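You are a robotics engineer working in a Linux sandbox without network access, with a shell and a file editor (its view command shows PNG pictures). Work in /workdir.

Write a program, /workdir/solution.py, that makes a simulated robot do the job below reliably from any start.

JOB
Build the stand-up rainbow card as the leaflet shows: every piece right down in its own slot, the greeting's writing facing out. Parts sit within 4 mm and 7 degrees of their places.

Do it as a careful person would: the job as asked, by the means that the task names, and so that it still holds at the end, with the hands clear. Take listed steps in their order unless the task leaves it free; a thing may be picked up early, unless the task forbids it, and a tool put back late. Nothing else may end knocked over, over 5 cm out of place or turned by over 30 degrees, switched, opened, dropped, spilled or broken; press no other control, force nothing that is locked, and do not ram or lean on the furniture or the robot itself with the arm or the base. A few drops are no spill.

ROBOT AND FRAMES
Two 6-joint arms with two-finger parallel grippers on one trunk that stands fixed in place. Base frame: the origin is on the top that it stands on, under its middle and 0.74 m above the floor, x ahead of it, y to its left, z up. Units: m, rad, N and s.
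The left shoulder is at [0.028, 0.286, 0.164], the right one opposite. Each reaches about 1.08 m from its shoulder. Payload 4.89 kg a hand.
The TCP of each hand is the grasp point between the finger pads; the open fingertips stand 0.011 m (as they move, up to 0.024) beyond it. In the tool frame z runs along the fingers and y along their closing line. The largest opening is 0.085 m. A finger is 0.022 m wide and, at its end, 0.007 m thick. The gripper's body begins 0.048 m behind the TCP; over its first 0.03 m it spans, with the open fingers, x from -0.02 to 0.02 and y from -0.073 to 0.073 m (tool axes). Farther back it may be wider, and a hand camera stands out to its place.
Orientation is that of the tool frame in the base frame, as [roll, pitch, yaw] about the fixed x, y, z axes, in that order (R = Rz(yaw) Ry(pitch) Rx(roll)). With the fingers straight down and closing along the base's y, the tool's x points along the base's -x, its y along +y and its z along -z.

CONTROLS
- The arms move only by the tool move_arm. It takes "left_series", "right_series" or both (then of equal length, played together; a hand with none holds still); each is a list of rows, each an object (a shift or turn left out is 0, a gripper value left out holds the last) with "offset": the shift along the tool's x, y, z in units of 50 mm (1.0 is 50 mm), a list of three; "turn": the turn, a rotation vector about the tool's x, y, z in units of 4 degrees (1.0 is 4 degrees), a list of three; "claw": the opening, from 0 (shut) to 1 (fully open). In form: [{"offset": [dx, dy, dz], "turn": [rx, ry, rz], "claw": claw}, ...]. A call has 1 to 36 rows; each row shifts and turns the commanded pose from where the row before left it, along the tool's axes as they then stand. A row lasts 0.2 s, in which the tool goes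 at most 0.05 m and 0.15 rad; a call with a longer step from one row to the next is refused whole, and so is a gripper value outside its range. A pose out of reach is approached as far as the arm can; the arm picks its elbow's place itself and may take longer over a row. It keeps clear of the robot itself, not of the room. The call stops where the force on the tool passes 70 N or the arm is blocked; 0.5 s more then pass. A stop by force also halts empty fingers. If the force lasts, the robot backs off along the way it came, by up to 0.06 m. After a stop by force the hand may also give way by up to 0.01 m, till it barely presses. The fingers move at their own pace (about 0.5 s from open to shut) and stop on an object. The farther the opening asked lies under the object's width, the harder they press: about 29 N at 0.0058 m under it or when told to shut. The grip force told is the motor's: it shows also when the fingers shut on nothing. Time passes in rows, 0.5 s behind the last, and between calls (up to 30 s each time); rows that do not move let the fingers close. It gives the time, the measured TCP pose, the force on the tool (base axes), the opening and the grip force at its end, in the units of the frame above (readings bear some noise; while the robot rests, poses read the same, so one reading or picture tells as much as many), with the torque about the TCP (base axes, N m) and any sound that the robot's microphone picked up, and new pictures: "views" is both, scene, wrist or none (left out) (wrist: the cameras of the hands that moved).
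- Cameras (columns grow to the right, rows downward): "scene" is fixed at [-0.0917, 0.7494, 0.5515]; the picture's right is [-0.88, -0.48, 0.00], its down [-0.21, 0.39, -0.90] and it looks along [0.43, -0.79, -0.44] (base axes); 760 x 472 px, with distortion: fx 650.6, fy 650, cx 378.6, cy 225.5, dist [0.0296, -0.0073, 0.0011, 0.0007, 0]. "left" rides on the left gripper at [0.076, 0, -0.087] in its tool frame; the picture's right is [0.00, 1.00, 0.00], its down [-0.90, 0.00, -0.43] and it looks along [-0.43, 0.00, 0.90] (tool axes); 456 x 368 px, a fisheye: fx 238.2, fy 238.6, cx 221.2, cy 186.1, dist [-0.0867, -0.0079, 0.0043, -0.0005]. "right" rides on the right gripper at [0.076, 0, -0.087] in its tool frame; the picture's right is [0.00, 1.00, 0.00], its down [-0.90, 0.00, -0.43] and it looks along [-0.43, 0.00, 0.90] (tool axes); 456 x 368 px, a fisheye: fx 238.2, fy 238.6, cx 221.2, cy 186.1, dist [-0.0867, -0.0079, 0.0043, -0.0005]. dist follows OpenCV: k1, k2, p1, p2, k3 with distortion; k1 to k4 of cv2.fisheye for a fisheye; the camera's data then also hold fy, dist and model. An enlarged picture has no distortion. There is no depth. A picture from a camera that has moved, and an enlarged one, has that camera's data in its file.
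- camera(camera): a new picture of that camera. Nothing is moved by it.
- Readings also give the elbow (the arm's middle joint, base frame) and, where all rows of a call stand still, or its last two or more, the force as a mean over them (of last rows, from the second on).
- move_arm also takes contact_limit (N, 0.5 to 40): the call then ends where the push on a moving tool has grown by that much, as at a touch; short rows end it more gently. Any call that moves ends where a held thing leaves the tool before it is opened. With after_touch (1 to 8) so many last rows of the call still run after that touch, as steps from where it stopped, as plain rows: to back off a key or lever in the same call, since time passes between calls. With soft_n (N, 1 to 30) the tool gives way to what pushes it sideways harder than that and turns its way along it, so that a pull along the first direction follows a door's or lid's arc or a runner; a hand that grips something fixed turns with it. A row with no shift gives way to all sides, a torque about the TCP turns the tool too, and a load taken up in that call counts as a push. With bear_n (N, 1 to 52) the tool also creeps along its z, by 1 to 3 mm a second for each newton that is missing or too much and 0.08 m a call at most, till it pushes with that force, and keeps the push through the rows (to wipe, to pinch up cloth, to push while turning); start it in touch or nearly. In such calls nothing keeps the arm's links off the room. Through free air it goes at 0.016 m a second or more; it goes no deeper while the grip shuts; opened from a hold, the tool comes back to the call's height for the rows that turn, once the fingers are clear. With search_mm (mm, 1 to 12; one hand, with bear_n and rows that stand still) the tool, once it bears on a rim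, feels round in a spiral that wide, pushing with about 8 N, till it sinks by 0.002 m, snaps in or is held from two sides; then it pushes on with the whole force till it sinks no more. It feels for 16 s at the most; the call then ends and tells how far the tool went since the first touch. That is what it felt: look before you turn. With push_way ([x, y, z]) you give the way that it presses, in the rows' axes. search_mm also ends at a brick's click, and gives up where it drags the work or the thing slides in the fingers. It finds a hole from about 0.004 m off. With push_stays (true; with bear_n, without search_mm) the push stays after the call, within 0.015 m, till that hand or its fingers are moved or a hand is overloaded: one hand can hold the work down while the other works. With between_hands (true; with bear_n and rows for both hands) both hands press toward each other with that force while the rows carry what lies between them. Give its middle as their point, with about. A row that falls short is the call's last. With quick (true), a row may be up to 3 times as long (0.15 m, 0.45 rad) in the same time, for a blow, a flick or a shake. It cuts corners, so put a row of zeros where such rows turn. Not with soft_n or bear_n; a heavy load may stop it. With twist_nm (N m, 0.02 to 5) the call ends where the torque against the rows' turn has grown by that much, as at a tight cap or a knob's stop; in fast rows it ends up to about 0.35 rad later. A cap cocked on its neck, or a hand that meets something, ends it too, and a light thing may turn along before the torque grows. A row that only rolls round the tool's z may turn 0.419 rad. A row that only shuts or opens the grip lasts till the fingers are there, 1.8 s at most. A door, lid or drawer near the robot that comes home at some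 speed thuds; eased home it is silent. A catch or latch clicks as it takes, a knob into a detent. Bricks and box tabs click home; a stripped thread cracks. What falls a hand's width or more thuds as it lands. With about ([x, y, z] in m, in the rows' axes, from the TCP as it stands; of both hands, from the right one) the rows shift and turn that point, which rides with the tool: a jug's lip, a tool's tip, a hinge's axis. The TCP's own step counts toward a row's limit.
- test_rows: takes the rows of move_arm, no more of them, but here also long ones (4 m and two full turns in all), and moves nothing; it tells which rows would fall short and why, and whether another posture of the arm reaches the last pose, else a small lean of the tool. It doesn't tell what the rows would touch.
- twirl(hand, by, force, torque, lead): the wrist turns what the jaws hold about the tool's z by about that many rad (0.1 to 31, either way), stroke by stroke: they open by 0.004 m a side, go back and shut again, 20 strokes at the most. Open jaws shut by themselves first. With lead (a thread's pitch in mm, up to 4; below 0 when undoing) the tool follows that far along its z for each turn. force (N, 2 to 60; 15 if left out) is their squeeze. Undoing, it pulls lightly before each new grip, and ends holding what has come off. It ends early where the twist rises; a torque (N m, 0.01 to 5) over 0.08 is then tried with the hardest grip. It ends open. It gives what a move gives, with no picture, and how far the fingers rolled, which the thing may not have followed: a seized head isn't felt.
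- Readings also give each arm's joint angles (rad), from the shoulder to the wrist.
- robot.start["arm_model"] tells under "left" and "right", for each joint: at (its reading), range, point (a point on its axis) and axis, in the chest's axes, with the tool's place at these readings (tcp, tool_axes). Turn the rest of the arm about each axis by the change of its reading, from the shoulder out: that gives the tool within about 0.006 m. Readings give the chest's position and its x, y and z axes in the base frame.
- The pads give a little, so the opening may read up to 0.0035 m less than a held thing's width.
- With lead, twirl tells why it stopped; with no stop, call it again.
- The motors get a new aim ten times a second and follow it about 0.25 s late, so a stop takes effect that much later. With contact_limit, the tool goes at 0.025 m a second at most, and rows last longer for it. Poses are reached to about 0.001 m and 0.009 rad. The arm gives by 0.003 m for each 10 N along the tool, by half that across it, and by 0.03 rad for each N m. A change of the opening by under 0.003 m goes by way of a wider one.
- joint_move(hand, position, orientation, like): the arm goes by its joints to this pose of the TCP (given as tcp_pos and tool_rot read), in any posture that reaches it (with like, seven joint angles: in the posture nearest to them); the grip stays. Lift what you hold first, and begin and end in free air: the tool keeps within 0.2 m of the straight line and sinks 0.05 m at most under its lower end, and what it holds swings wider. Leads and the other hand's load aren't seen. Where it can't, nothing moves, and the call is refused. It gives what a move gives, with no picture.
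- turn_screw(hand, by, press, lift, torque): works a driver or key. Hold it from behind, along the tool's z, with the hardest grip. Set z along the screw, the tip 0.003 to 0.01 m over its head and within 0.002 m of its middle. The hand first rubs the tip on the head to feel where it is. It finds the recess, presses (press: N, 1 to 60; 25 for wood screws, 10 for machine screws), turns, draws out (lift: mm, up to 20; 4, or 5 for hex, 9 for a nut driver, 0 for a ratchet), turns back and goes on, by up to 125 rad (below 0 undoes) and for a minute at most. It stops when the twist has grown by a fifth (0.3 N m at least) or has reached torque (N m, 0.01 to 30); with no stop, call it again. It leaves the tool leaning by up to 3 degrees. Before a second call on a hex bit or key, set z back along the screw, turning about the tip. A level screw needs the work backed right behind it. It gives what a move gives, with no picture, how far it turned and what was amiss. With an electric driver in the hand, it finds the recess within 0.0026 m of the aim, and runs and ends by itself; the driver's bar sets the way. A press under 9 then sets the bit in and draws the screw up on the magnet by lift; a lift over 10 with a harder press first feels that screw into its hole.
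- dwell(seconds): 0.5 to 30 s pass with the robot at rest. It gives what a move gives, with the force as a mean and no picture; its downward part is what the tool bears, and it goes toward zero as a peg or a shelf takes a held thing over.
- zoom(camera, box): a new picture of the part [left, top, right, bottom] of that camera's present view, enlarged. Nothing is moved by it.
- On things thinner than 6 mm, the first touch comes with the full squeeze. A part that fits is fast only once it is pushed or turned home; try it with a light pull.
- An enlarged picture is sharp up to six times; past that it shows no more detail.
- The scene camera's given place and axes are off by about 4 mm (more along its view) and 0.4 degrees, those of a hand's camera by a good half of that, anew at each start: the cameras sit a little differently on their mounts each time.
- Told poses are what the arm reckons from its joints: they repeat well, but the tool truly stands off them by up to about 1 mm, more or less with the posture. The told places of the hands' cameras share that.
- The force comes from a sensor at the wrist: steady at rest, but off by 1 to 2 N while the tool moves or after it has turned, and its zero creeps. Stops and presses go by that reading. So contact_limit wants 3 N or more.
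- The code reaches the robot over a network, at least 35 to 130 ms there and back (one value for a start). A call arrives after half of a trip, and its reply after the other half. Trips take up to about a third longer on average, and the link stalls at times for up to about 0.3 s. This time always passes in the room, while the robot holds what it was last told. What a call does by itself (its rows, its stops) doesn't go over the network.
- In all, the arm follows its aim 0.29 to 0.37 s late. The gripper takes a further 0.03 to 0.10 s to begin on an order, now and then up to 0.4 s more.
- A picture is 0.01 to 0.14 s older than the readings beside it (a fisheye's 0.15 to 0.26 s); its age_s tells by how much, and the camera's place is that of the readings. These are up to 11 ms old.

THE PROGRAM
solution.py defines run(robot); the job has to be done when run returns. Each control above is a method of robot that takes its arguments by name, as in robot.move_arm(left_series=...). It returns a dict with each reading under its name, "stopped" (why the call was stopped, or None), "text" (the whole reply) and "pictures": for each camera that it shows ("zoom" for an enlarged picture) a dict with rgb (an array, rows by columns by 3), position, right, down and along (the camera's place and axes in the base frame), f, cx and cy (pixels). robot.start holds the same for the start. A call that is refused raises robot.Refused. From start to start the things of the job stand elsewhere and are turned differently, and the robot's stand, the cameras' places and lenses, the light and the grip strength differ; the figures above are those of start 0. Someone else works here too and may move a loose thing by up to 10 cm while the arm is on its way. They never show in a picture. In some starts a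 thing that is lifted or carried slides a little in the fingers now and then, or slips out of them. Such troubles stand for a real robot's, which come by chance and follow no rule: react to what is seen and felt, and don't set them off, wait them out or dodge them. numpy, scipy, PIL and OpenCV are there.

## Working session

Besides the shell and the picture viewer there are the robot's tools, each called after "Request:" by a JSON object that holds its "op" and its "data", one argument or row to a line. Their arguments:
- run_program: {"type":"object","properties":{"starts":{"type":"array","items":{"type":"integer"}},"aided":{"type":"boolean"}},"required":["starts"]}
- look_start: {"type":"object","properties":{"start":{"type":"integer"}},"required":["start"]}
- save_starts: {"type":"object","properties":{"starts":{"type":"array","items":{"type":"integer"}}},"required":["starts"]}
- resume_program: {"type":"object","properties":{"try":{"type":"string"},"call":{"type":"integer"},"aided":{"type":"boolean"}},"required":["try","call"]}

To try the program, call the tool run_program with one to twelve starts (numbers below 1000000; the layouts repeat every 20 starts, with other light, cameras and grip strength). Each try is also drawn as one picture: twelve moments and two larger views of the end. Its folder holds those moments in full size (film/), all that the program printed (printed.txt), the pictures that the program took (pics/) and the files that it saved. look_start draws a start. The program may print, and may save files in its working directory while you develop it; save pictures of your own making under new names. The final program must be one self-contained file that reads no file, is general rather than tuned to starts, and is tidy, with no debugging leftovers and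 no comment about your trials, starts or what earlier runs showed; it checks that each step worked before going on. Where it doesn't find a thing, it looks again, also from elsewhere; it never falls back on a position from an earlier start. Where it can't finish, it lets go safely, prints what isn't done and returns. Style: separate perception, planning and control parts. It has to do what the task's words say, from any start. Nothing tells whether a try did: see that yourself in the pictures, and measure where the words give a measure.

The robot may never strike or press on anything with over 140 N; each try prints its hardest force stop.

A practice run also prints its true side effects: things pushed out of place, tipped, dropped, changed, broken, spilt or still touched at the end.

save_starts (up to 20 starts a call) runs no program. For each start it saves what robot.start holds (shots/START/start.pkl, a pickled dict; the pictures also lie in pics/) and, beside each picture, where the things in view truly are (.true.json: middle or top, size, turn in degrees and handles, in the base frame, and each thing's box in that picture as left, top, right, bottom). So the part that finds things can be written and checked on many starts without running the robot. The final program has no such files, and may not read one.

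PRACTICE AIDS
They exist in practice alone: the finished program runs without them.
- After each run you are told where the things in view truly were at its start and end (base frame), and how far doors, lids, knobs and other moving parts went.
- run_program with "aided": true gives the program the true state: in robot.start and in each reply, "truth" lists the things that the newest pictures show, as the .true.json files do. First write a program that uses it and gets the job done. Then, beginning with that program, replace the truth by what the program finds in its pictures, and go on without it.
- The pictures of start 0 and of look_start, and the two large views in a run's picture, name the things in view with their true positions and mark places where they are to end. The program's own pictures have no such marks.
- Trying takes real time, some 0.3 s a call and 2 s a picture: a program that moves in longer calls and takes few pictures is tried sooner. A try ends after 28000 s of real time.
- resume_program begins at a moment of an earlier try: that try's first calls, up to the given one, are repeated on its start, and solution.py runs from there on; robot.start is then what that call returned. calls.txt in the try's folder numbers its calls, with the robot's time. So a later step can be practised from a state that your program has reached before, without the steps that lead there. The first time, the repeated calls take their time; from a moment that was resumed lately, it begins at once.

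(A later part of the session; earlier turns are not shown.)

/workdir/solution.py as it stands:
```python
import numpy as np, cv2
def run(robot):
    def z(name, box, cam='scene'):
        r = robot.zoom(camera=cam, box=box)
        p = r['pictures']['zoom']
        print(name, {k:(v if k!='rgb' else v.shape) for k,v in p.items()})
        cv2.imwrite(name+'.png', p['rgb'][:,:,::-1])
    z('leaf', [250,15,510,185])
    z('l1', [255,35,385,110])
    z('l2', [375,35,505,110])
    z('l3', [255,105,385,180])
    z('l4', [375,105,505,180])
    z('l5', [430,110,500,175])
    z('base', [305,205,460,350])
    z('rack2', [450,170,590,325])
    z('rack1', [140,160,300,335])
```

Request:
{"op": "run_program", "data": {
  "starts": [6],
  "aided": true
}}

```text
start 6: the program ran to its end; ended at 1 s after 9 calls; force stops 0; side effects: none; picture: runs/003_start6/film.png
truly, at the start (base frame, m): slotted card base middle [0.303, 0.061, 0.01], turned -34.0 degrees; greeting banner middle [0.256, -0.185, 0.024], turned -93.0 degrees; paper cloud middle [0.31, -0.141, 0.03], turned -93.0 degrees; paper cloud middle [0.305, -0.235, 0.03], turned -93.0 degrees; purple rainbow arch middle [0.245, 0.367, 0.034], turned -96.0 degrees; blue rainbow arch middle [0.279, 0.364, 0.04], turned -96.0 degrees; green rainbow arch middle [0.313, 0.36, 0.046], turned -96.0 degrees; yellow rainbow arch middle [0.347, 0.357, 0.052], turned -96.0 degrees; orange rainbow arch middle [0.38, 0.353, 0.058], turned -96.0 degrees; red rainbow arch middle [0.414, 0.35, 0.064], turned -96.0 degrees; pink paper balloon middle [0.366, -0.148, 0.071], turned -93.0 degrees; teal paper balloon middle [0.361, -0.232, 0.083], turned -93.0 degrees; purple paper balloon middle [0.421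, -0.232, 0.086], turned -93.0 degrees; paper sun middle [0.425, -0.153, 0.083], turned -93.0 degrees; sky panel middle [0.447, 0.347, 0.09], turned -96.0 degrees; rainbow card leaflet middle [0.601, 0.049, 0.133], turned -93.0 degrees
truly, at the end (base frame, m): slotted card base middle [0.303, 0.061, 0.01], turned -34.0 degrees; greeting banner middle [0.256, -0.185, 0.024], turned -93.0 degrees; paper cloud middle [0.31, -0.141, 0.03], turned -93.0 degrees; paper cloud middle [0.305, -0.235, 0.03], turned -93.0 degrees; purple rainbow arch middle [0.245, 0.367, 0.034], turned -96.0 degrees; blue rainbow arch middle [0.279, 0.364, 0.04], turned -96.0 degrees; green rainbow arch middle [0.313, 0.36, 0.046], turned -96.0 degrees; yellow rainbow arch middle [0.347, 0.357, 0.052], turned -96.0 degrees; orange rainbow arch middle [0.38, 0.353, 0.058], turned -96.0 degrees; red rainbow arch middle [0.414, 0.35, 0.064], turned -96.0 degrees; pink paper balloon middle [0.366, -0.148, 0.071], turned -93.0 degrees; teal paper balloon middle [0.361, -0.232, 0.083], turned -93.0 degrees; purple paper balloon middle [0.421, -0.232, 0.086], turned -93.0 degrees; paper sun middle [0.425, -0.153, 0.083], turned -93.0 degrees; sky panel middle [0.447, 0.347, 0.09], turned -96.0 degrees; rainbow card leaflet middle [0.601, 0.049, 0.133], turned -93.0 degrees
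leaf {'position': array([0.0186, 0.0773, 0.9883]), 'right': array([-0.0336, -0.9994,  0.    ]), 'down': array([-0.9316,  0.0313, -0.3622]), 'along': array([ 0.362 , -0.0122, -0.9321]), 'f': 1572.4, 'cx': 376.2, 'cy': 585.4, 'age_s': 0.109, 'rgb': (473, 760, 3)}
l1 {'position': array([0.0186, 0.0773, 0.9883]), 'right': array([-0.0336, -0.9994,  0.    ]), 'down': array([-0.9316,  0.0313, -0.3622]), 'along': array([ 0.362 , -0.0122, -0.9321]), 'f': 3305.1, 'cx': 722.4, 'cy': 1131.4, 'age_s': 0.083, 'rgb': (473, 760, 3)}
l2 {'position': array([0.0186, 0.0773, 0.9883]), 'right': array([-0.0336, -0.9994,  0.    ]), 'down': array([-0.9316,  0.0313, -0.3622]), 'along': array([ 0.362 , -0.0122, -0.9321]), 'f': 3307.3, 'cx': 21.4, 'cy': 1131.8, 'age_s': 0.08, 'rgb': (473, 760, 3)}
l3 {'position': array([0.0186, 0.0773, 0.9883]), 'right': array([-0.0336, -0.9994,  0.    ]), 'down': array([-0.9316,  0.0313, -0.3622]), 'along': array([ 0.362 , -0.0122, -0.9321]), 'f': 3303.0, 'cx': 722.4, 'cy': 722.1, 'age_s': 0.101, 'rgb': (473, 760, 3)}
l4 {'position': array([0.0186, 0.0773, 0.9883]), 'right': array([-0.0336, -0.9994,  0.    ]), 'down': array([-0.9316,  0.0313, -0.3622]), 'along': array([ 0.362 , -0.0122, -0.9321]), 'f': 3307.3, 'cx': 20.9, 'cy': 722.7, 'age_s': 0.078, 'rgb': (473, 760, 3)}
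l5 {'position': array([0.0186, 0.0773, 0.9883]), 'right': array([-0.0336, -0.9994,  0.    ]), 'down': array([-0.9316,  0.0313, -0.3622]), 'along': array([ 0.362 , -0.0122, -0.9321]), 'f': 4105.4, 'cx': -247.3, 'cy': 839.8, 'age_s': 0.109, 'rgb': (473, 760, 3)}
base {'position': array([0.0186, 0.0773, 0.9883]), 'right': array([-0.0336, -0.9994,  0.    ]), 'down': array([-0.9316,  0.0313, -0.3622]), 'along': array([ 0.362 , -0.0122, -0.9321]), 'f': 1840.6, 'cx': 367.3, 'cy': 66.9, 'age_s': 0.096, 'rgb': (473, 760, 3)}
rack2 {'position': array([0.0186, 0.0773, 0.9883]), 'right': array([-0.0336, -0.9994,  0.    ]), 'down': array([-0.9316,  0.0313, -0.3622]), 'along': array([ 0.362 , -0.0122, -0.9321]), 'f': 1722.9, 'cx': -49.9, 'cy': 169.3, 'age_s': 0.093, 'rgb': (473, 760, 3)}
rack1 {'position': array([0.0186, 0.0773, 0.9883]), 'right': array([-0.0336, -0.9994,  0.    ]), 'down': array([-0.9316,  0.0313, -0.3622]), 'along': array([ 0.362 , -0.0122, -0.9321]), 'f': 1525.3, 'cx': 807.0, 'cy': 177.0, 'age_s': 0.1, 'rgb': (473, 760, 3)}
```

```bash
cd /workdir; ls -R runs/003_start6 | head -60; cat runs/003_start6/calls.txt; cd runs/003_start6; python3 -c "
import cv2,numpy as np
r=lambda n:cv2.imread(n+'.png')
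cv2.imwrite('/workdir/pics/leaf.png',np.vstack([np.hstack([r('l1'),r('l2')]),np.hstack([r('l3'),r('l4')])]))
cv2.imwrite('/workdir/pics/things.png',np.vstack([np.hstack([r('l5'),r('base')]),np.hstack([r('rack1'),r('rack2')])]))
"
```

```text
runs/003_start6:
base.png
calls.txt
film
film.png
l1.png
l2.png
l3.png
l4.png
l5.png
leaf.png
pics
printed.txt
rack1.png
rack2.png
solution.py

runs/003_start6/film:
00_0s.png
01_0s.png
02_0s.png
03_0s.png
04_0s.png
05_0s.png
06_1s.png
07_1s.png
08_1s.png
09_1s.png
10_1s.png
11_1s.png

runs/003_start6/pics:
000_left.json
000_left.png
000_right.json
000_right.png
000_scene.json
000_scene.png
001_zoom.json
001_zoom.png
002_zoom.json
002_zoom.png
003_zoom.json
003_zoom.png
004_zoom.json
004_zoom.png
005_zoom.json
005_zoom.png
006_zoom.json
006_zoom.png
007_zoom.json
007_zoom.png
008_zoom.json
008_zoom.png
009_zoom.json
009_zoom.png
1 0.1 s zoom
2 0.2 s zoom
3 0.3 s zoom
4 0.5 s zoom
5 0.6 s zoom
6 0.7 s zoom
7 0.8 s zoom
8 1.0 s zoom
9 1.1 s zoom
```

View /workdir/pics/leaf.png

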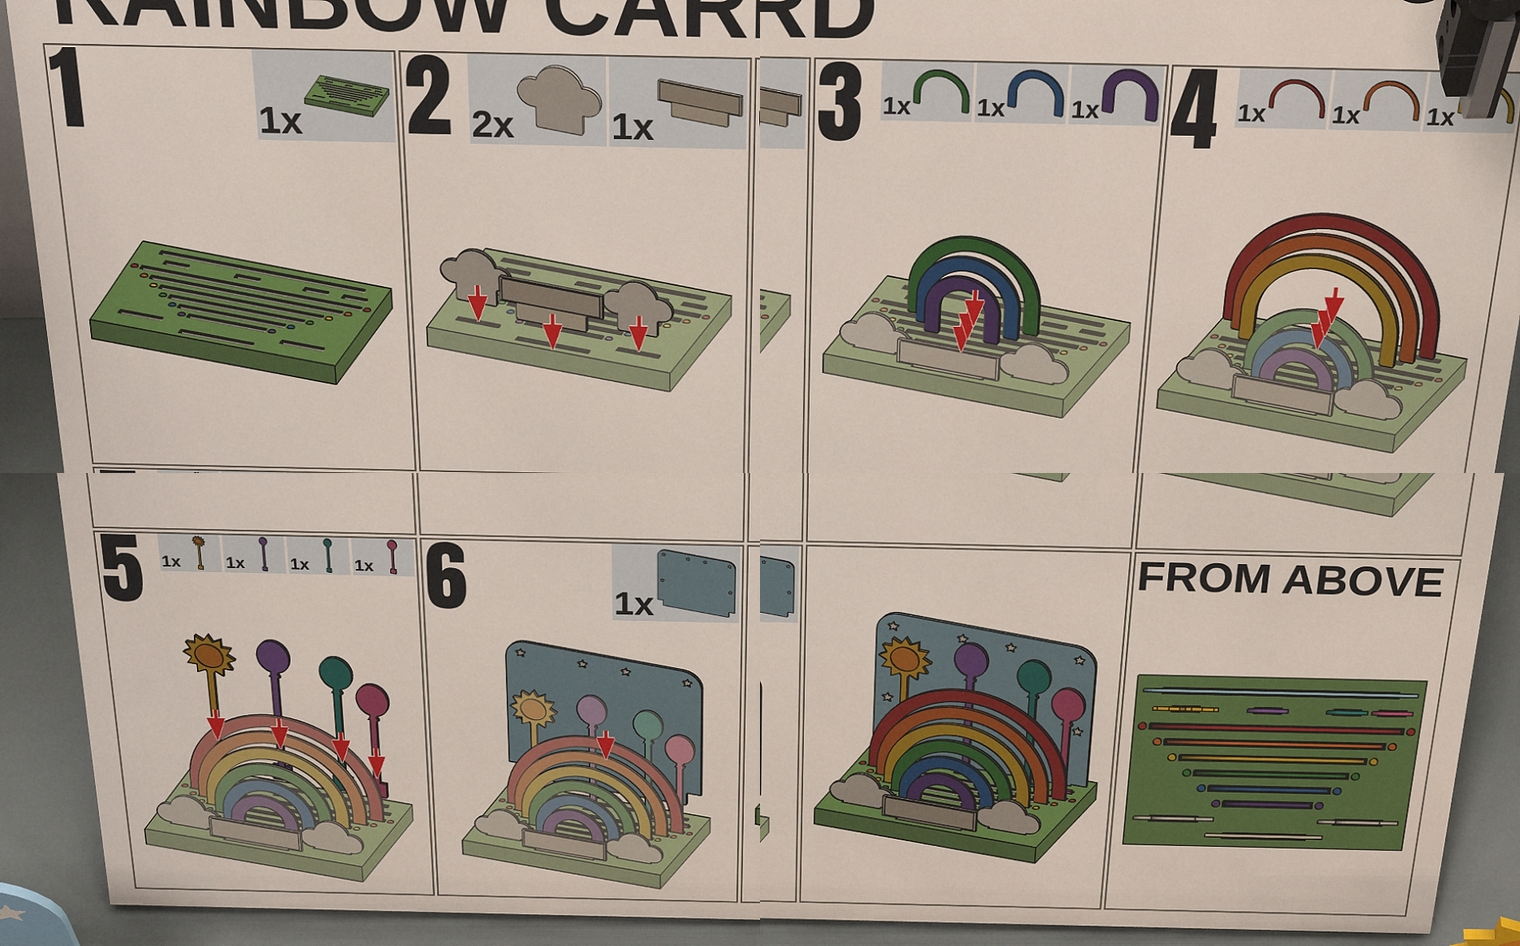

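View /workdir/pics/things.png

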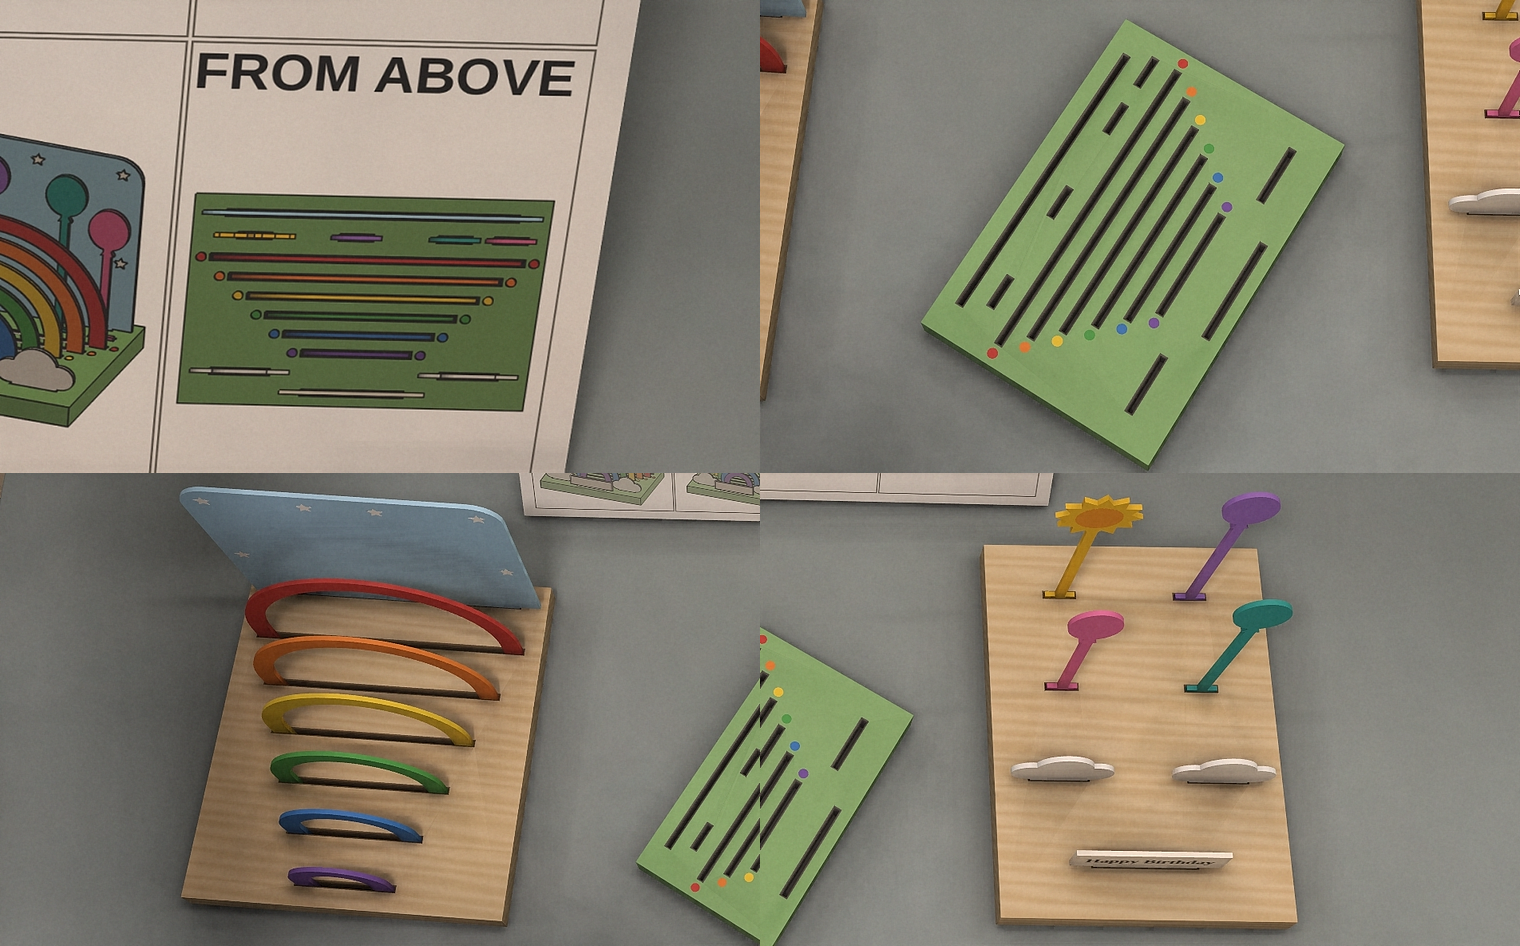

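View /workdir/runs/003_start6/film.png

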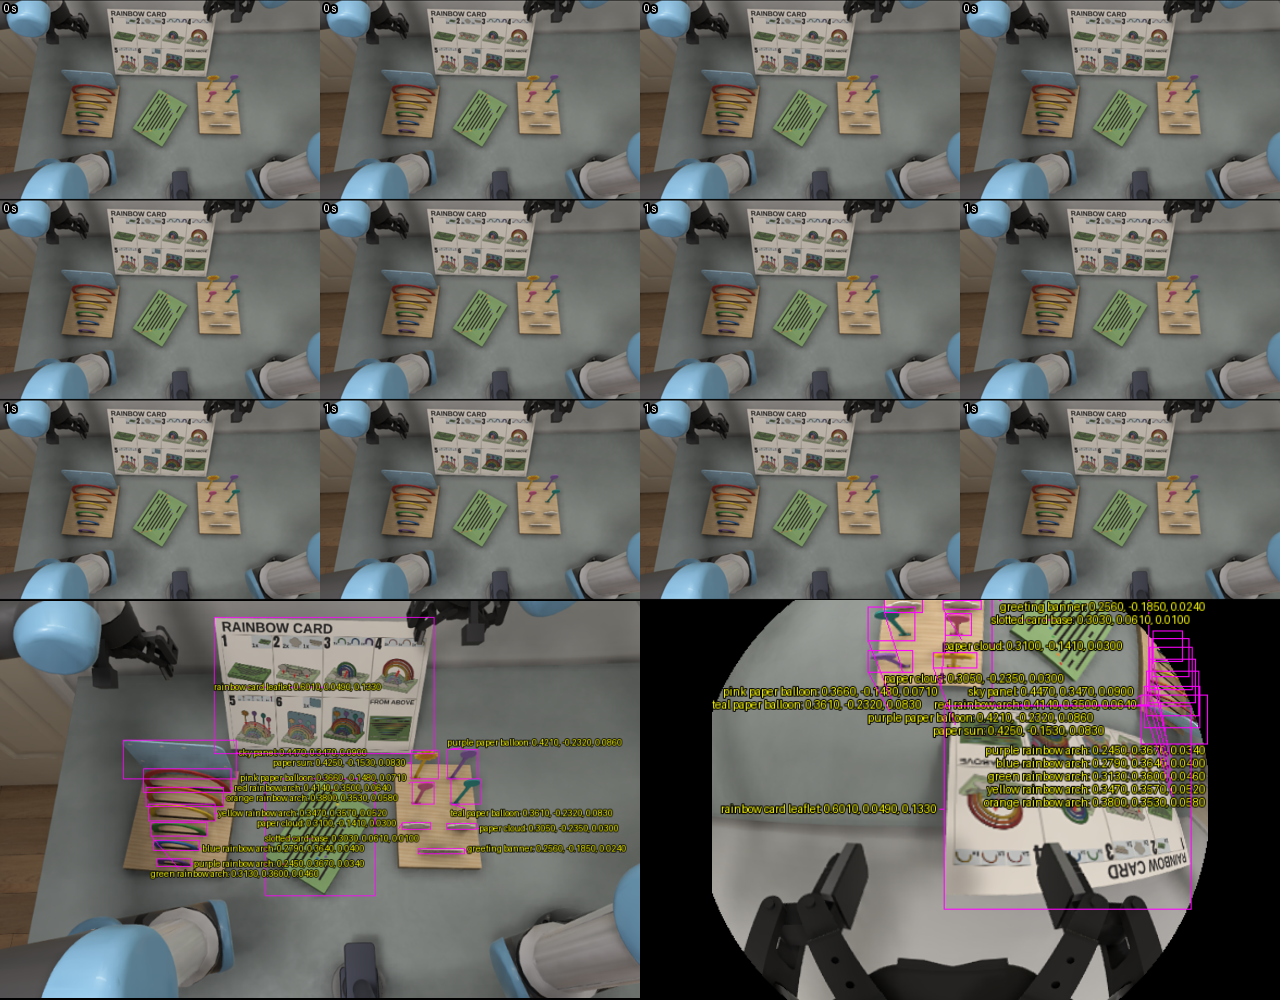

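```bash
cd /workdir; mkdir -p dev; cat > dev/basic.py <<'E'
import numpy as np, cv2, pickle, time
from scipy.spatial.transform import Rotation as Rot
def pose_of(r, h):
    return np.array(r[h+'_tcp_pos'],float), Rot.from_euler('xyz', r[h+'_tool_rot']).as_matrix()
def down(yaw):
    c,s=np.cos(yaw),np.sin(yaw)
    return np.array([[c,s,0],[s,-c,0],[0,0,-1.]])
class B:
    def __init__(s, robot):
        s.r=robot; s.last=robot.start; s.log=[]
    def rows(s,h,way,claw=None,step=0.045,ang=0.14):
        p,R=pose_of(s.last,h); rows=[]
        for q,Q in way:
            q=np.array(q,float); rv=Rot.from_matrix(R.T@Q).as_rotvec()
            n=int(max(1,np.ceil(np.linalg.norm(q-p)/step),np.ceil(np.linalg.norm(rv)/ang)))
            d=(q-p)/n
            for i in range(n):
                row={'offset':list(R.T@d/0.05),'turn':list(np.degrees(rv/n)/4)}
                if claw is not None: row['claw']=claw
                rows.append(row); R=R@Rot.from_rotvec(rv/n).as_matrix()
            p=q
        return rows
    def go(s,h,way,claw=None,step=0.045,**k):
        rows=s.rows(h,way,claw,step)
        t0=time.time()
        for i in range(0,len(rows),36):
            s.last=s.r.move_arm(**{h+'_series':rows[i:i+36]},**k)
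        p,R=pose_of(s.last,h)
        print('go',h,len(rows),'t',s.last['time_s'],'err mm',np.round((p-way[-1][0])*1e3,2),'rot mrad',np.round(Rot.from_matrix(R@way[-1][1].T).as_rotvec()*1e3,1),s.last['stopped'],'F',s.last[h+'_force'],'gap',s.last[h+'_finger_gap'],'q',s.last[h+'_joint angles'],'real %.1f'%(time.time()-t0))
        return s.last
    def pic(s,h,tag,box=None):
        t0=time.time()
        r=s.r.camera(camera=h) if box is None else s.r.zoom(camera=h,box=box)
        p=r['pictures'][h if box is None else 'zoom']
        s.log.append(dict(tag=tag,hand=h,box=box,pic=p,state={k:v for k,v in s.last.items() if k not in('pictures','text')}))
        if len(s.log)<4: print(r['text'], list(r.keys()), time.time()-t0)
        return p
    def save(s):
        pickle.dump(s.log,open('log.pkl','wb'))
E
cat dev/basic.py > solution.py; cat >> solution.py <<'E'
def run(robot):
    b=B(robot)
    try:
        c=np.array([0.303,0.061,0.])
        h='left'
        b.go(h,[((0.36,0.2,0.36),down(np.pi))])
        print(b.last['text']); print(b.last.get('truth'))
        b.pic(h,'hi'); b.pic(h,'hi_z',[0,0,456,368]); b.pic(h,'hi_z2',[107,0,335,184])
        for k,yaw in enumerate([146,146+90,146-90]):
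            R=down(np.radians(yaw))
            for z in (0.2,0.1):
                b.go(h,[(c+[0,0,z]-R[:,0]*0.04,R)])
                b.pic(h,f'b{k}_{z}'); b.pic(h,f'b{k}_{z}_z2',[107,20,335,204])
        R=down(np.radians(146))
        b.go(h,[(c+[0,0,0.1],R)])
        b.go(h,[(c+[0,0,0.05],R)])
        b.pic(h,'low'); b.pic(h,'low6',[183,50,259,111]); b.pic(h,'low3',[145,20,297,143])
        b.go(h,[(c+[0,0,0.05],R)])
        b.go(h,[(c+[0,0,0.05],R)],claw=0.2)
        b.pic(h,'claw.2');b.pic(h,'claw.2z',[145,180,297,303])
        b.go(h,[(c+[0,0,0.05],R)],claw=0.0)
        b.pic(h,'claw0');b.pic(h,'claw0z',[145,180,297,303])
        for i in range(3):
            b.last=robot.move_arm(left_series=[{'offset':[0.01,0,0]}]); print(b.last['time_s'],b.last['left_tcp_pos'],b.last['left_tool_rot'])
        b.last=robot.dwell(seconds=1.0); print(b.last['text'])
        b.pic('scene','scene')
        print(robot.test_rows(left_series=b.rows(h,[((0.245,0.367,0.2),down(np.radians(90))),((0.245,0.367,0.055),down(np.radians(90)))])))
        print(robot.test_rows(left_series=b.rows(h,[((0.2,0.367,0.2),down(np.radians(90))),((0.2,0.367,0.055),down(np.radians(90)))])))
    finally:
        b.save()
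E
```

```text
(no output)
```

Request:
{"op": "run_program", "data": {
  "starts": [6],
  "aided": true
}}

```text
start 6: the program ran to its end; ended at 30 s after 41 calls; force stops 0; side effects: none; picture: runs/004_start6/film.png
truly, at the start (base frame, m): slotted card base middle [0.303, 0.061, 0.01], turned -34.0 degrees; greeting banner middle [0.256, -0.185, 0.024], turned -93.0 degrees; paper cloud middle [0.31, -0.141, 0.03], turned -93.0 degrees; paper cloud middle [0.305, -0.235, 0.03], turned -93.0 degrees; purple rainbow arch middle [0.245, 0.367, 0.034], turned -96.0 degrees; blue rainbow arch middle [0.279, 0.364, 0.04], turned -96.0 degrees; green rainbow arch middle [0.313, 0.36, 0.046], turned -96.0 degrees; yellow rainbow arch middle [0.347, 0.357, 0.052], turned -96.0 degrees; orange rainbow arch middle [0.38, 0.353, 0.058], turned -96.0 degrees; red rainbow arch middle [0.414, 0.35, 0.064], turned -96.0 degrees; pink paper balloon middle [0.366, -0.148, 0.071], turned -93.0 degrees; teal paper balloon middle [0.361, -0.232, 0.083], turned -93.0 degrees; purple paper balloon middle [0.421, -0.232, 0.086], turned -93.0 degrees; paper sun middle [0.425, -0.153, 0.083], turned -93.0 degrees; sky panel middle [0.447, 0.347, 0.09], turned -96.0 degrees; rainbow card leaflet middle [0.601, 0.049, 0.133], turned -93.0 degrees
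truly, at the end (base frame, m): slotted card base middle [0.303, 0.061, 0.01], turned -34.0 degrees; greeting banner middle [0.256, -0.185, 0.024], turned -93.0 degrees; paper cloud middle [0.31, -0.141, 0.03], turned -93.0 degrees; paper cloud middle [0.305, -0.235, 0.03], turned -93.0 degrees; purple rainbow arch middle [0.245, 0.367, 0.034], turned -96.0 degrees; blue rainbow arch middle [0.279, 0.364, 0.04], turned -96.0 degrees; green rainbow arch middle [0.313, 0.36, 0.046], turned -96.0 degrees; yellow rainbow arch middle [0.347, 0.357, 0.052], turned -96.0 degrees; orange rainbow arch middle [0.38, 0.353, 0.058], turned -96.0 degrees; red rainbow arch middle [0.414, 0.35, 0.064], turned -96.0 degrees; pink paper balloon middle [0.366, -0.148, 0.071], turned -93.0 degrees; teal paper balloon middle [0.361, -0.232, 0.083], turned -93.0 degrees; purple paper balloon middle [0.421, -0.232, 0.086], turned -93.0 degrees; paper sun middle [0.425, -0.153, 0.083], turned -93.0 degrees; sky panel middle [0.447, 0.347, 0.09], turned -96.0 degrees; narrow drying rack middle [0.34, -0.189, 0.01], turned -93.0 degrees
aches the last pose from here; it does with the tool turned by [0.0, 0.524, 0.0] rad about the base axes)", 'truth': [{'name': 'slotted card base', 'centre': [0.303, 0.061, 0.01], 'size': [0.21, 0.145, 0.019], 'yaw': -34.0, 'tilt': 0, 'foot_top_z': [0.0, 0.019]}, {'name': 'greeting banner', 'centre': [0.256, -0.185, 0.024], 'size': [0.088, 0.003, 0.039], 'yaw': -93.0, 'tilt': 0, 'foot_top_z': [0.004, 0.043]}, {'name': 'paper cloud', 'centre': [0.31, -0.141, 0.03], 'size': [0.06, 0.003, 0.051], 'yaw': -93.0, 'tilt': 0, 'foot_top_z': [0.004, 0.055]}, {'name': 'paper cloud', 'centre': [0.305, -0.235, 0.03], 'size': [0.06, 0.003, 0.051], 'yaw': -93.0, 'tilt': 0, 'foot_top_z':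 [0.004, 0.055]}, {'name': 'purple rainbow arch', 'centre': [0.245, 0.367, 0.034], 'size': [0.064, 0.003, 0.059], 'yaw': -96.0, 'tilt': 0, 'foot_top_z': [0.004, 0.063]}, {'name': 'blue rainbow arch', 'centre': [0.279, 0.364, 0.04], 'size': [0.088, 0.003, 0.071], 'yaw': -96.0, 'tilt': 0, 'foot_top_z': [0.004, 0.075]}, {'name': 'green rainbow arch', 'centre': [0.313, 0.36, 0.046], 'size': [0.112, 0.003, 0.083], 'yaw': -96.0, 'tilt': 0, 'foot_top_z': [0.004, 0.087]}, {'name': 'yellow rainbow arch', 'centre': [0.347, 0.357, 0.052], 'size': [0.136, 0.003, 0.095], 'yaw': -96.0, 'tilt': 0, 'foot_top_z': [0.004, 0.099]}, {'name': 'orange rainbow arch', 'centre': [0.38, 0.353, 0.058], 'size': [0.16, 0.003, 0.107], 'yaw': -96.0, 'tilt': 0, 'foot_top_z': [0.004, 0.111]}, {'name': 'red rainbow arch', 'centre': [0.414, 0.35, 0.064], 'size': [0.184, 0.003, 0.119], 'yaw': -96.0, 'tilt': 0, 'foot_top_z': [0.004, 0.123]}, {'name': 'pink paper balloon', 'centre': [0.366, -0.148, 0.071], 'size': [0.03, 0.003, 0.133], 'yaw': -93.0, 'tilt': 0, 'foot_top_z': [0.004, 0.137]}, {'name': 'teal paper balloon', 'centre': [0.361, -0.232, 0.083], 'size': [0.03, 0.003, 0.157], 'yaw': -93.0, 'tilt': 1, 'foot_top_z': [0.004, 0.161]}, {'name': 'purple paper balloon', 'centre': [0.421, -0.232, 0.086], 'size': [0.03, 0.003, 0.163], 'yaw': -93.0, 'tilt': 1, 'foot_top_z': [0.004, 0.167]}, {'name': 'paper sun', 'centre': [0.425, -0.153, 0.083], 'size': [0.048, 0.003, 0.157], 'yaw': -93.0, 'tilt': 1, 'foot_top_z': [0.004, 0.161]}, {'name': 'sky panel', 'centre': [0.447, 0.347, 0.09], 'size': [0.2, 0.003, 0.172], 'yaw': -96.0, 'tilt': 1, 'foot_top_z': [0.004, 0.176]}, {'name': 'narrow drying rack', 'centre': [0.34, -0.189, 0.01], 'size': [0.17, 0.235, 0.019], 'yaw': -93.0, 'tilt': 0, 'foot_top_z': [0.0, 0.019]}],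 'pictures': {}}
```

```bash
cd /workdir; cat $(ls -d runs/* | tail -1)/printed.txt | cut -c1-900
```

```text
go left 5 t 1.7 err mm [-0.8  0.3 -0.4] rot mrad [ 5.6 -3.  -0.6] None F [0.0, 0.1, -0.3] gap 0.0853 q [0.269, -0.344, 0.0, 1.819, 1.477, 1.576, 0.269] real 1.5
time_s: 1.7
left_tcp_pos: [0.3592, 0.2003, 0.3596]
left_tool_rot: [3.136, 0.003, 3.141]
left_force: [0.0, 0.1, -0.3]
left_ft_torque: [-0.02, 0.02, -0.01]
left_finger_gap: 0.0853
left_finger_force: 0.0
left_joint angles: [0.269, -0.344, 0.0, 1.819, 1.477, 1.576, 0.269]
left_elbow: [-0.08, 0.4509, 0.564]
right_tcp_pos: [0.5395, -0.1543, 0.3545]
right_tool_rot: [3.142, 0.0, 3.141]
right_force: [-0.4, 0.0, 0.4]
right_ft_torque: [0.01, -0.05, -0.01]
right_finger_gap: 0.0853
right_finger_force: 0.0
right_joint angles: [0.258, 0.093, 0.0, 1.454, 1.546, 1.571, 0.258]
right_elbow: [0.097, -0.403, 0.5869]
left joints allow a turn about the tool's z of: [3.316, -2.793]
chest position: [0.0001, 0.0, 0.1638]
chest axes: [[1.0, 0.0, 0.0], [0.0, 1.0, 0.0], [0.0, 0.0, 1.0]]
[{'name': 'slotted card base', 'centre': [0.303, 0.061, 0.01], 'size': [0.21, 0.145, 0.019], 'yaw': -34.0, 'tilt': 0, 'foot_top_z': [0.0, 0.019]}, {'name': 'greeting banner', 'centre': [0.256, -0.185, 0.024], 'size': [0.088, 0.003, 0.039], 'yaw': -93.0, 'tilt': 0, 'foot_top_z': [0.004, 0.043]}, {'name': 'paper cloud', 'centre': [0.31, -0.141, 0.03], 'size': [0.06, 0.003, 0.051], 'yaw': -93.0, 'tilt': 0, 'foot_top_z': [0.004, 0.055]}, {'name': 'paper cloud', 'centre': [0.305, -0.235, 0.03], 'size': [0.06, 0.003, 0.051], 'yaw': -93.0, 'tilt': 0, 'foot_top_z': [0.004, 0.055]}, {'name': 'purple rainbow arch', 'centre': [0.245, 0.367, 0.034], 'size': [0.064, 0.003, 0.059], 'yaw': -96.0, 'tilt': 0, 'foot_top_z': [0.004, 0.063]}, {'name': 'blue rainbow arch',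 'centre': [0.279, 0.364, 0.04], 'size': [0.088, 0.003, 0.071], 'yaw': -96.0, 'tilt': 0, 'foot_top_z': [0.004, 0.075]}, {'name': 'green ra
taken ['stopped', 'text', 'taken', 'truth', 'pictures'] 1.2635531425476074
0.45 times; it has an f, cx and cy of its own ['stopped', 'text', '0.45 times; it has an f, cx and cy of its own', 'truth', 'pictures'] 0.9346780776977539
1.15 times; it has an f, cx and cy of its own ['stopped', 'text', '1.15 times; it has an f, cx and cy of its own', 'truth', 'pictures'] 0.8723065853118896
go left 6 t 3.9 err mm [ 0.04 -1.33  0.9 ] rot mrad [2.6 3.1 6.8] None F [2.2, 1.1, 0.3] gap 0.0853 q [0.658, -0.024, 0.0, 1.976, 1.948, 1.569, 0.07] real 1.7
go left 3 t 5.4 err mm [ 0.44 -0.73  0.9 ] rot mrad [-8.  -1.8 -3.2] None F [2.2, 1.4, 0.8] gap 0.0853 q [0.653, 0.103, 0.0, 2.14, 2.25, 1.566, 0.058] real 1.3
go left 12 t 8.7 err mm [ 0.43  0.04 -0.8 ] rot mrad [-3.7 -1.9 -3.8] None F [-3.2, -2.1, -1.2] gap 0.0853 q [0.56, -0.161, 0.0, 2.103, 1.948, 1.569, 1.534] real 2.9
go left 3 t 10.2 err mm [-0.57  0.34 -0.1 ] rot mrad [0.3 4.1 3.2] None F [-3.2, -1.8, -0.9] gap 0.0853 q [0.562, -0.016, 0.0, 2.265, 2.248, 1.571, 1.543] real 1.4
go left 23 t 13.3 err mm [ 24.57  36.76 -54.8 ] rot mrad [-9.0000e-01  2.2000e+00 -1.7104e+03] None F [-6.2, -3.5, -2.4] gap 0.0853 q [0.651, -0.061, 0.0, 2.169, 2.108, 1.571, 3.06] real 3.0
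go left 13 t 14.4 err mm [25.67 37.66 44.9 ] rot mrad [   -2.1     2.  -1703.4] None F [-6.2, -4.1, -2.4] gap 0.0853 q [0.648, -0.061, 0.0, 2.171, 2.108, 1.569, 3.063] real 1.0
go left 22 t 19.7 err mm [0.  0.2 1.5] rot mrad [-0.8 -1.9 -3.2] None F [2.1, 1.0, 0.6] gap 0.0853 q [0.661, 0.016, 0.0, 2.232, 2.25, 1.571, 0.065] real 4.8
go left 2 t 20.8 err mm [-0.5 -0.4  0.1] rot mrad [ 0.8  1.9 -2.2] None F [2.2, 1.1, 0.9] gap 0.0853 q [0.663, 0.124, 0.0, 2.292, 2.416, 1.571, 0.068] real 2.1
go left 1 t 22.0 err mm [-0.5 -0.3 -0.2] rot mrad [-0.3  0.2 -2.2] None F [2.2, 1.0, 0.8] gap 0.0853 q [0.663, 0.124, 0.0, 2.293, 2.419, 1.571, 0.068] real 0.8
go left 1 t 23.5 err mm [ 0.6  0.  -0.4] rot mrad [ 0.5 -0.3  1.8] None F [1.9, 0.8, 0.2] gap 0.0169 q [0.661, 0.126, 0.0, 2.293, 2.419, 1.571, 0.068] real 1.4
go left 1 t 25.1 err mm [-0.5 -0.2  0.6] rot mrad [ 0.5 -0.3  1.8] None F [2.0, 1.1, 0.3] gap 0.0 q [0.663, 0.122, 0.0, 2.293, 2.417, 1.571, 0.07] real 1.5
26.2 [0.3026, 0.062, 0.0506] [3.141, 0.0, 2.55]
27.1 [0.3025, 0.062, 0.0505] [3.141, 0.0, 2.55]
28.0 [0.3014, 0.0618, 0.0503] [3.141, 0.0, 2.55]
time_s: 29.6
left_tcp_pos: [0.3014, 0.0619, 0.0503]
left_tool_rot: [3.141, 0.0, 2.55]
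left_force: [1.9, 1.1, 0.2]
left_mean force: [2.04, 1.09, 0.14]
left_ft_torque: [-0.14, 0.22, 0.0]
left_finger_gap: 0.0
left_finger_force: 32.9
left_joint angles: [0.661, 0.119, 0.0, 2.297, 2.417, 1.571, 0.07]
left_elbow: [0.096, 0.3829, 0.586]
right_tcp_pos: [0.5396, -0.1544, 0.3545]
right_tool_rot: [3.142, 0.0, 3.141]
right_force: [-0.3, -0.2, -0.3]
right_mean force: [-0.45, -0.28, 0.03]
right_ft_torque: [0.03, -0.03, 0.01]
right_finger_gap: 0.0853
right_finger_force: 0.1
right_joint angles: [0.258, 0.093, 0.0, 1.454, 1.546, 1.571, 0.258]
right_elbow: [0.0961, -0.4028, 0.587]
chest position: [0.0001, 0.0, 0.1638]
chest axes: [[1.0, 0.0, 0.0], [0.0, 1.0, 0.0], [0.0, 0.0, 1.0]]
{'stopped': None, 'text': "left hand would fall short: row 10, 11, 12 (row 10: the arm would meet the robot's body; short by 0.012 m and 0.0 rad; no clear posture reaches the last pose from here; it does with the tool turned by [0.0, 0.262, 0.0] rad about the base axes)", 'left hand would fall short': "row 10, 11, 12 (row 10: the arm would meet the robot's body; short by 0.012 m and 0.0 rad; no clear posture reaches the last pose from here; it does with the tool turned by [0.0, 0.262, 0.0] rad about the base axes)", 'truth': [{'name': 'slotted card base', 'centre': [0.303, 0.061, 0.01], 'size': [0.21, 0.145, 0.019], 'yaw': -34.0, 'tilt': 0, 'foot_top_z': [0.0, 0.019]}, {'name': 'greeting banner', 'centre': [0.256, -0.185, 0.024], 'size': [0.088, 0.003, 0.039], 'yaw': -93.0, 'tilt': 0, 'foot_top_z': [0.004, 0.043]}, {'name': 'paper cloud', 'centre': [0.31, -0.141, 0.03], 'size': [0.06, 0.
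{'stopped': None, 'text': "left hand would fall short: row 8, 9, 10, 11, 12 (row 8: the arm would meet the robot's body; short by 0.039 m and 0.105 rad; no clear posture reaches the last pose from here; it does with the tool turned by [0.0, 0.524, 0.0] rad about the base axes)", 'left hand would fall short': "row 8, 9, 10, 11, 12 (row 8: the arm would meet the robot's body; short by 0.039 m and 0.105 rad; no clear posture reaches the last pose from here; it does with the tool turned by [0.0, 0.524, 0.0] rad about the base axes)", 'truth': [{'name': 'slotted card base', 'centre': [0.303, 0.061, 0.01], 'size': [0.21, 0.145, 0.019], 'yaw': -34.0, 'tilt': 0, 'foot_top_z': [0.0, 0.019]}, {'name': 'greeting banner', 'centre': [0.256, -0.185, 0.024], 'size': [0.088, 0.003, 0.039], 'yaw': -93.0, 'tilt': 0, 'foot_top_z': [0.004, 0.043]}, {'name': 'paper cloud', 'centre': [0.31, -0.141, 0.03], 'si
```

```bash
cd /workdir; cat > dev/sheet.py <<'E'
import sys,pickle,cv2,numpy as np
def sheet(ims,out,cols=3,labels=None,scale=1):
    H=max(i.shape[0] for i in ims);W=max(i.shape[1] for i in ims)
    rows=(len(ims)+cols-1)//cols
    S=np.zeros((rows*H,cols*W,3),np.uint8)
    for k,i in enumerate(ims):
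        i=np.ascontiguousarray(i).copy()
        if labels: cv2.putText(i,str(labels[k]),(3,14),0,0.5,(0,255,255),1)
        S[k//cols*H:k//cols*H+i.shape[0],k%cols*W:k%cols*W+i.shape[1]]=i
    if scale!=1: S=cv2.resize(S,None,fx=scale,fy=scale,interpolation=cv2.INTER_AREA if scale<1 else cv2.INTER_CUBIC)
    cv2.imwrite(out,S)
if __name__=='__main__':
    L=pickle.load(open(sys.argv[1]+'/log.pkl','rb'))
    tags=sys.argv[3:]
    L=[l for l in L if (not tags or l['tag'] in tags)]
    for l in L: print(l['tag'],l['box'],l['pic']['rgb'].shape,l['pic']['f'],l['pic']['cx'],l['pic']['cy'])
    sheet([l['pic']['rgb'][:,:,::-1] for l in L],'pics/sheet.png',int(sys.argv[2]),[l['tag'] for l in L])
E
python3 dev/sheet.py runs/004_start6 3 hi hi_z hi_z2 b0_0.2_z2 b0_0.1 low low3 low6 claw.2z claw0z claw0 b1_0.1_z2
```

```text
hi None (368, 456, 3) 238.2 221.2 186.1
hi_z [0, 0, 456, 368] (456, 456, 3) 106.3 227.8 227.8
hi_z2 [107, 0, 335, 184] (456, 456, 3) 275.1 228.4 415.0
b0_0.2_z2 [107, 20, 335, 204] (456, 456, 3) 310.3 228.4 380.8
b0_0.1 None (368, 456, 3) 238.2 221.2 186.1
b1_0.1_z2 [107, 20, 335, 204] (456, 456, 3) 310.3 228.4 380.8
low None (368, 456, 3) 238.2 221.2 186.1
low6 [183, 50, 259, 111] (456, 456, 3) 1205.3 228.9 833.6
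low3 [145, 20, 297, 143] (456, 456, 3) 516.2 228.5 523.9
claw.2z [145, 180, 297, 303] (456, 456, 3) 605.1 228.4 60.8
claw0 None (368, 456, 3) 238.2 221.2 186.1
claw0z [145, 180, 297, 303] (456, 456, 3) 605.1 228.4 60.8
```

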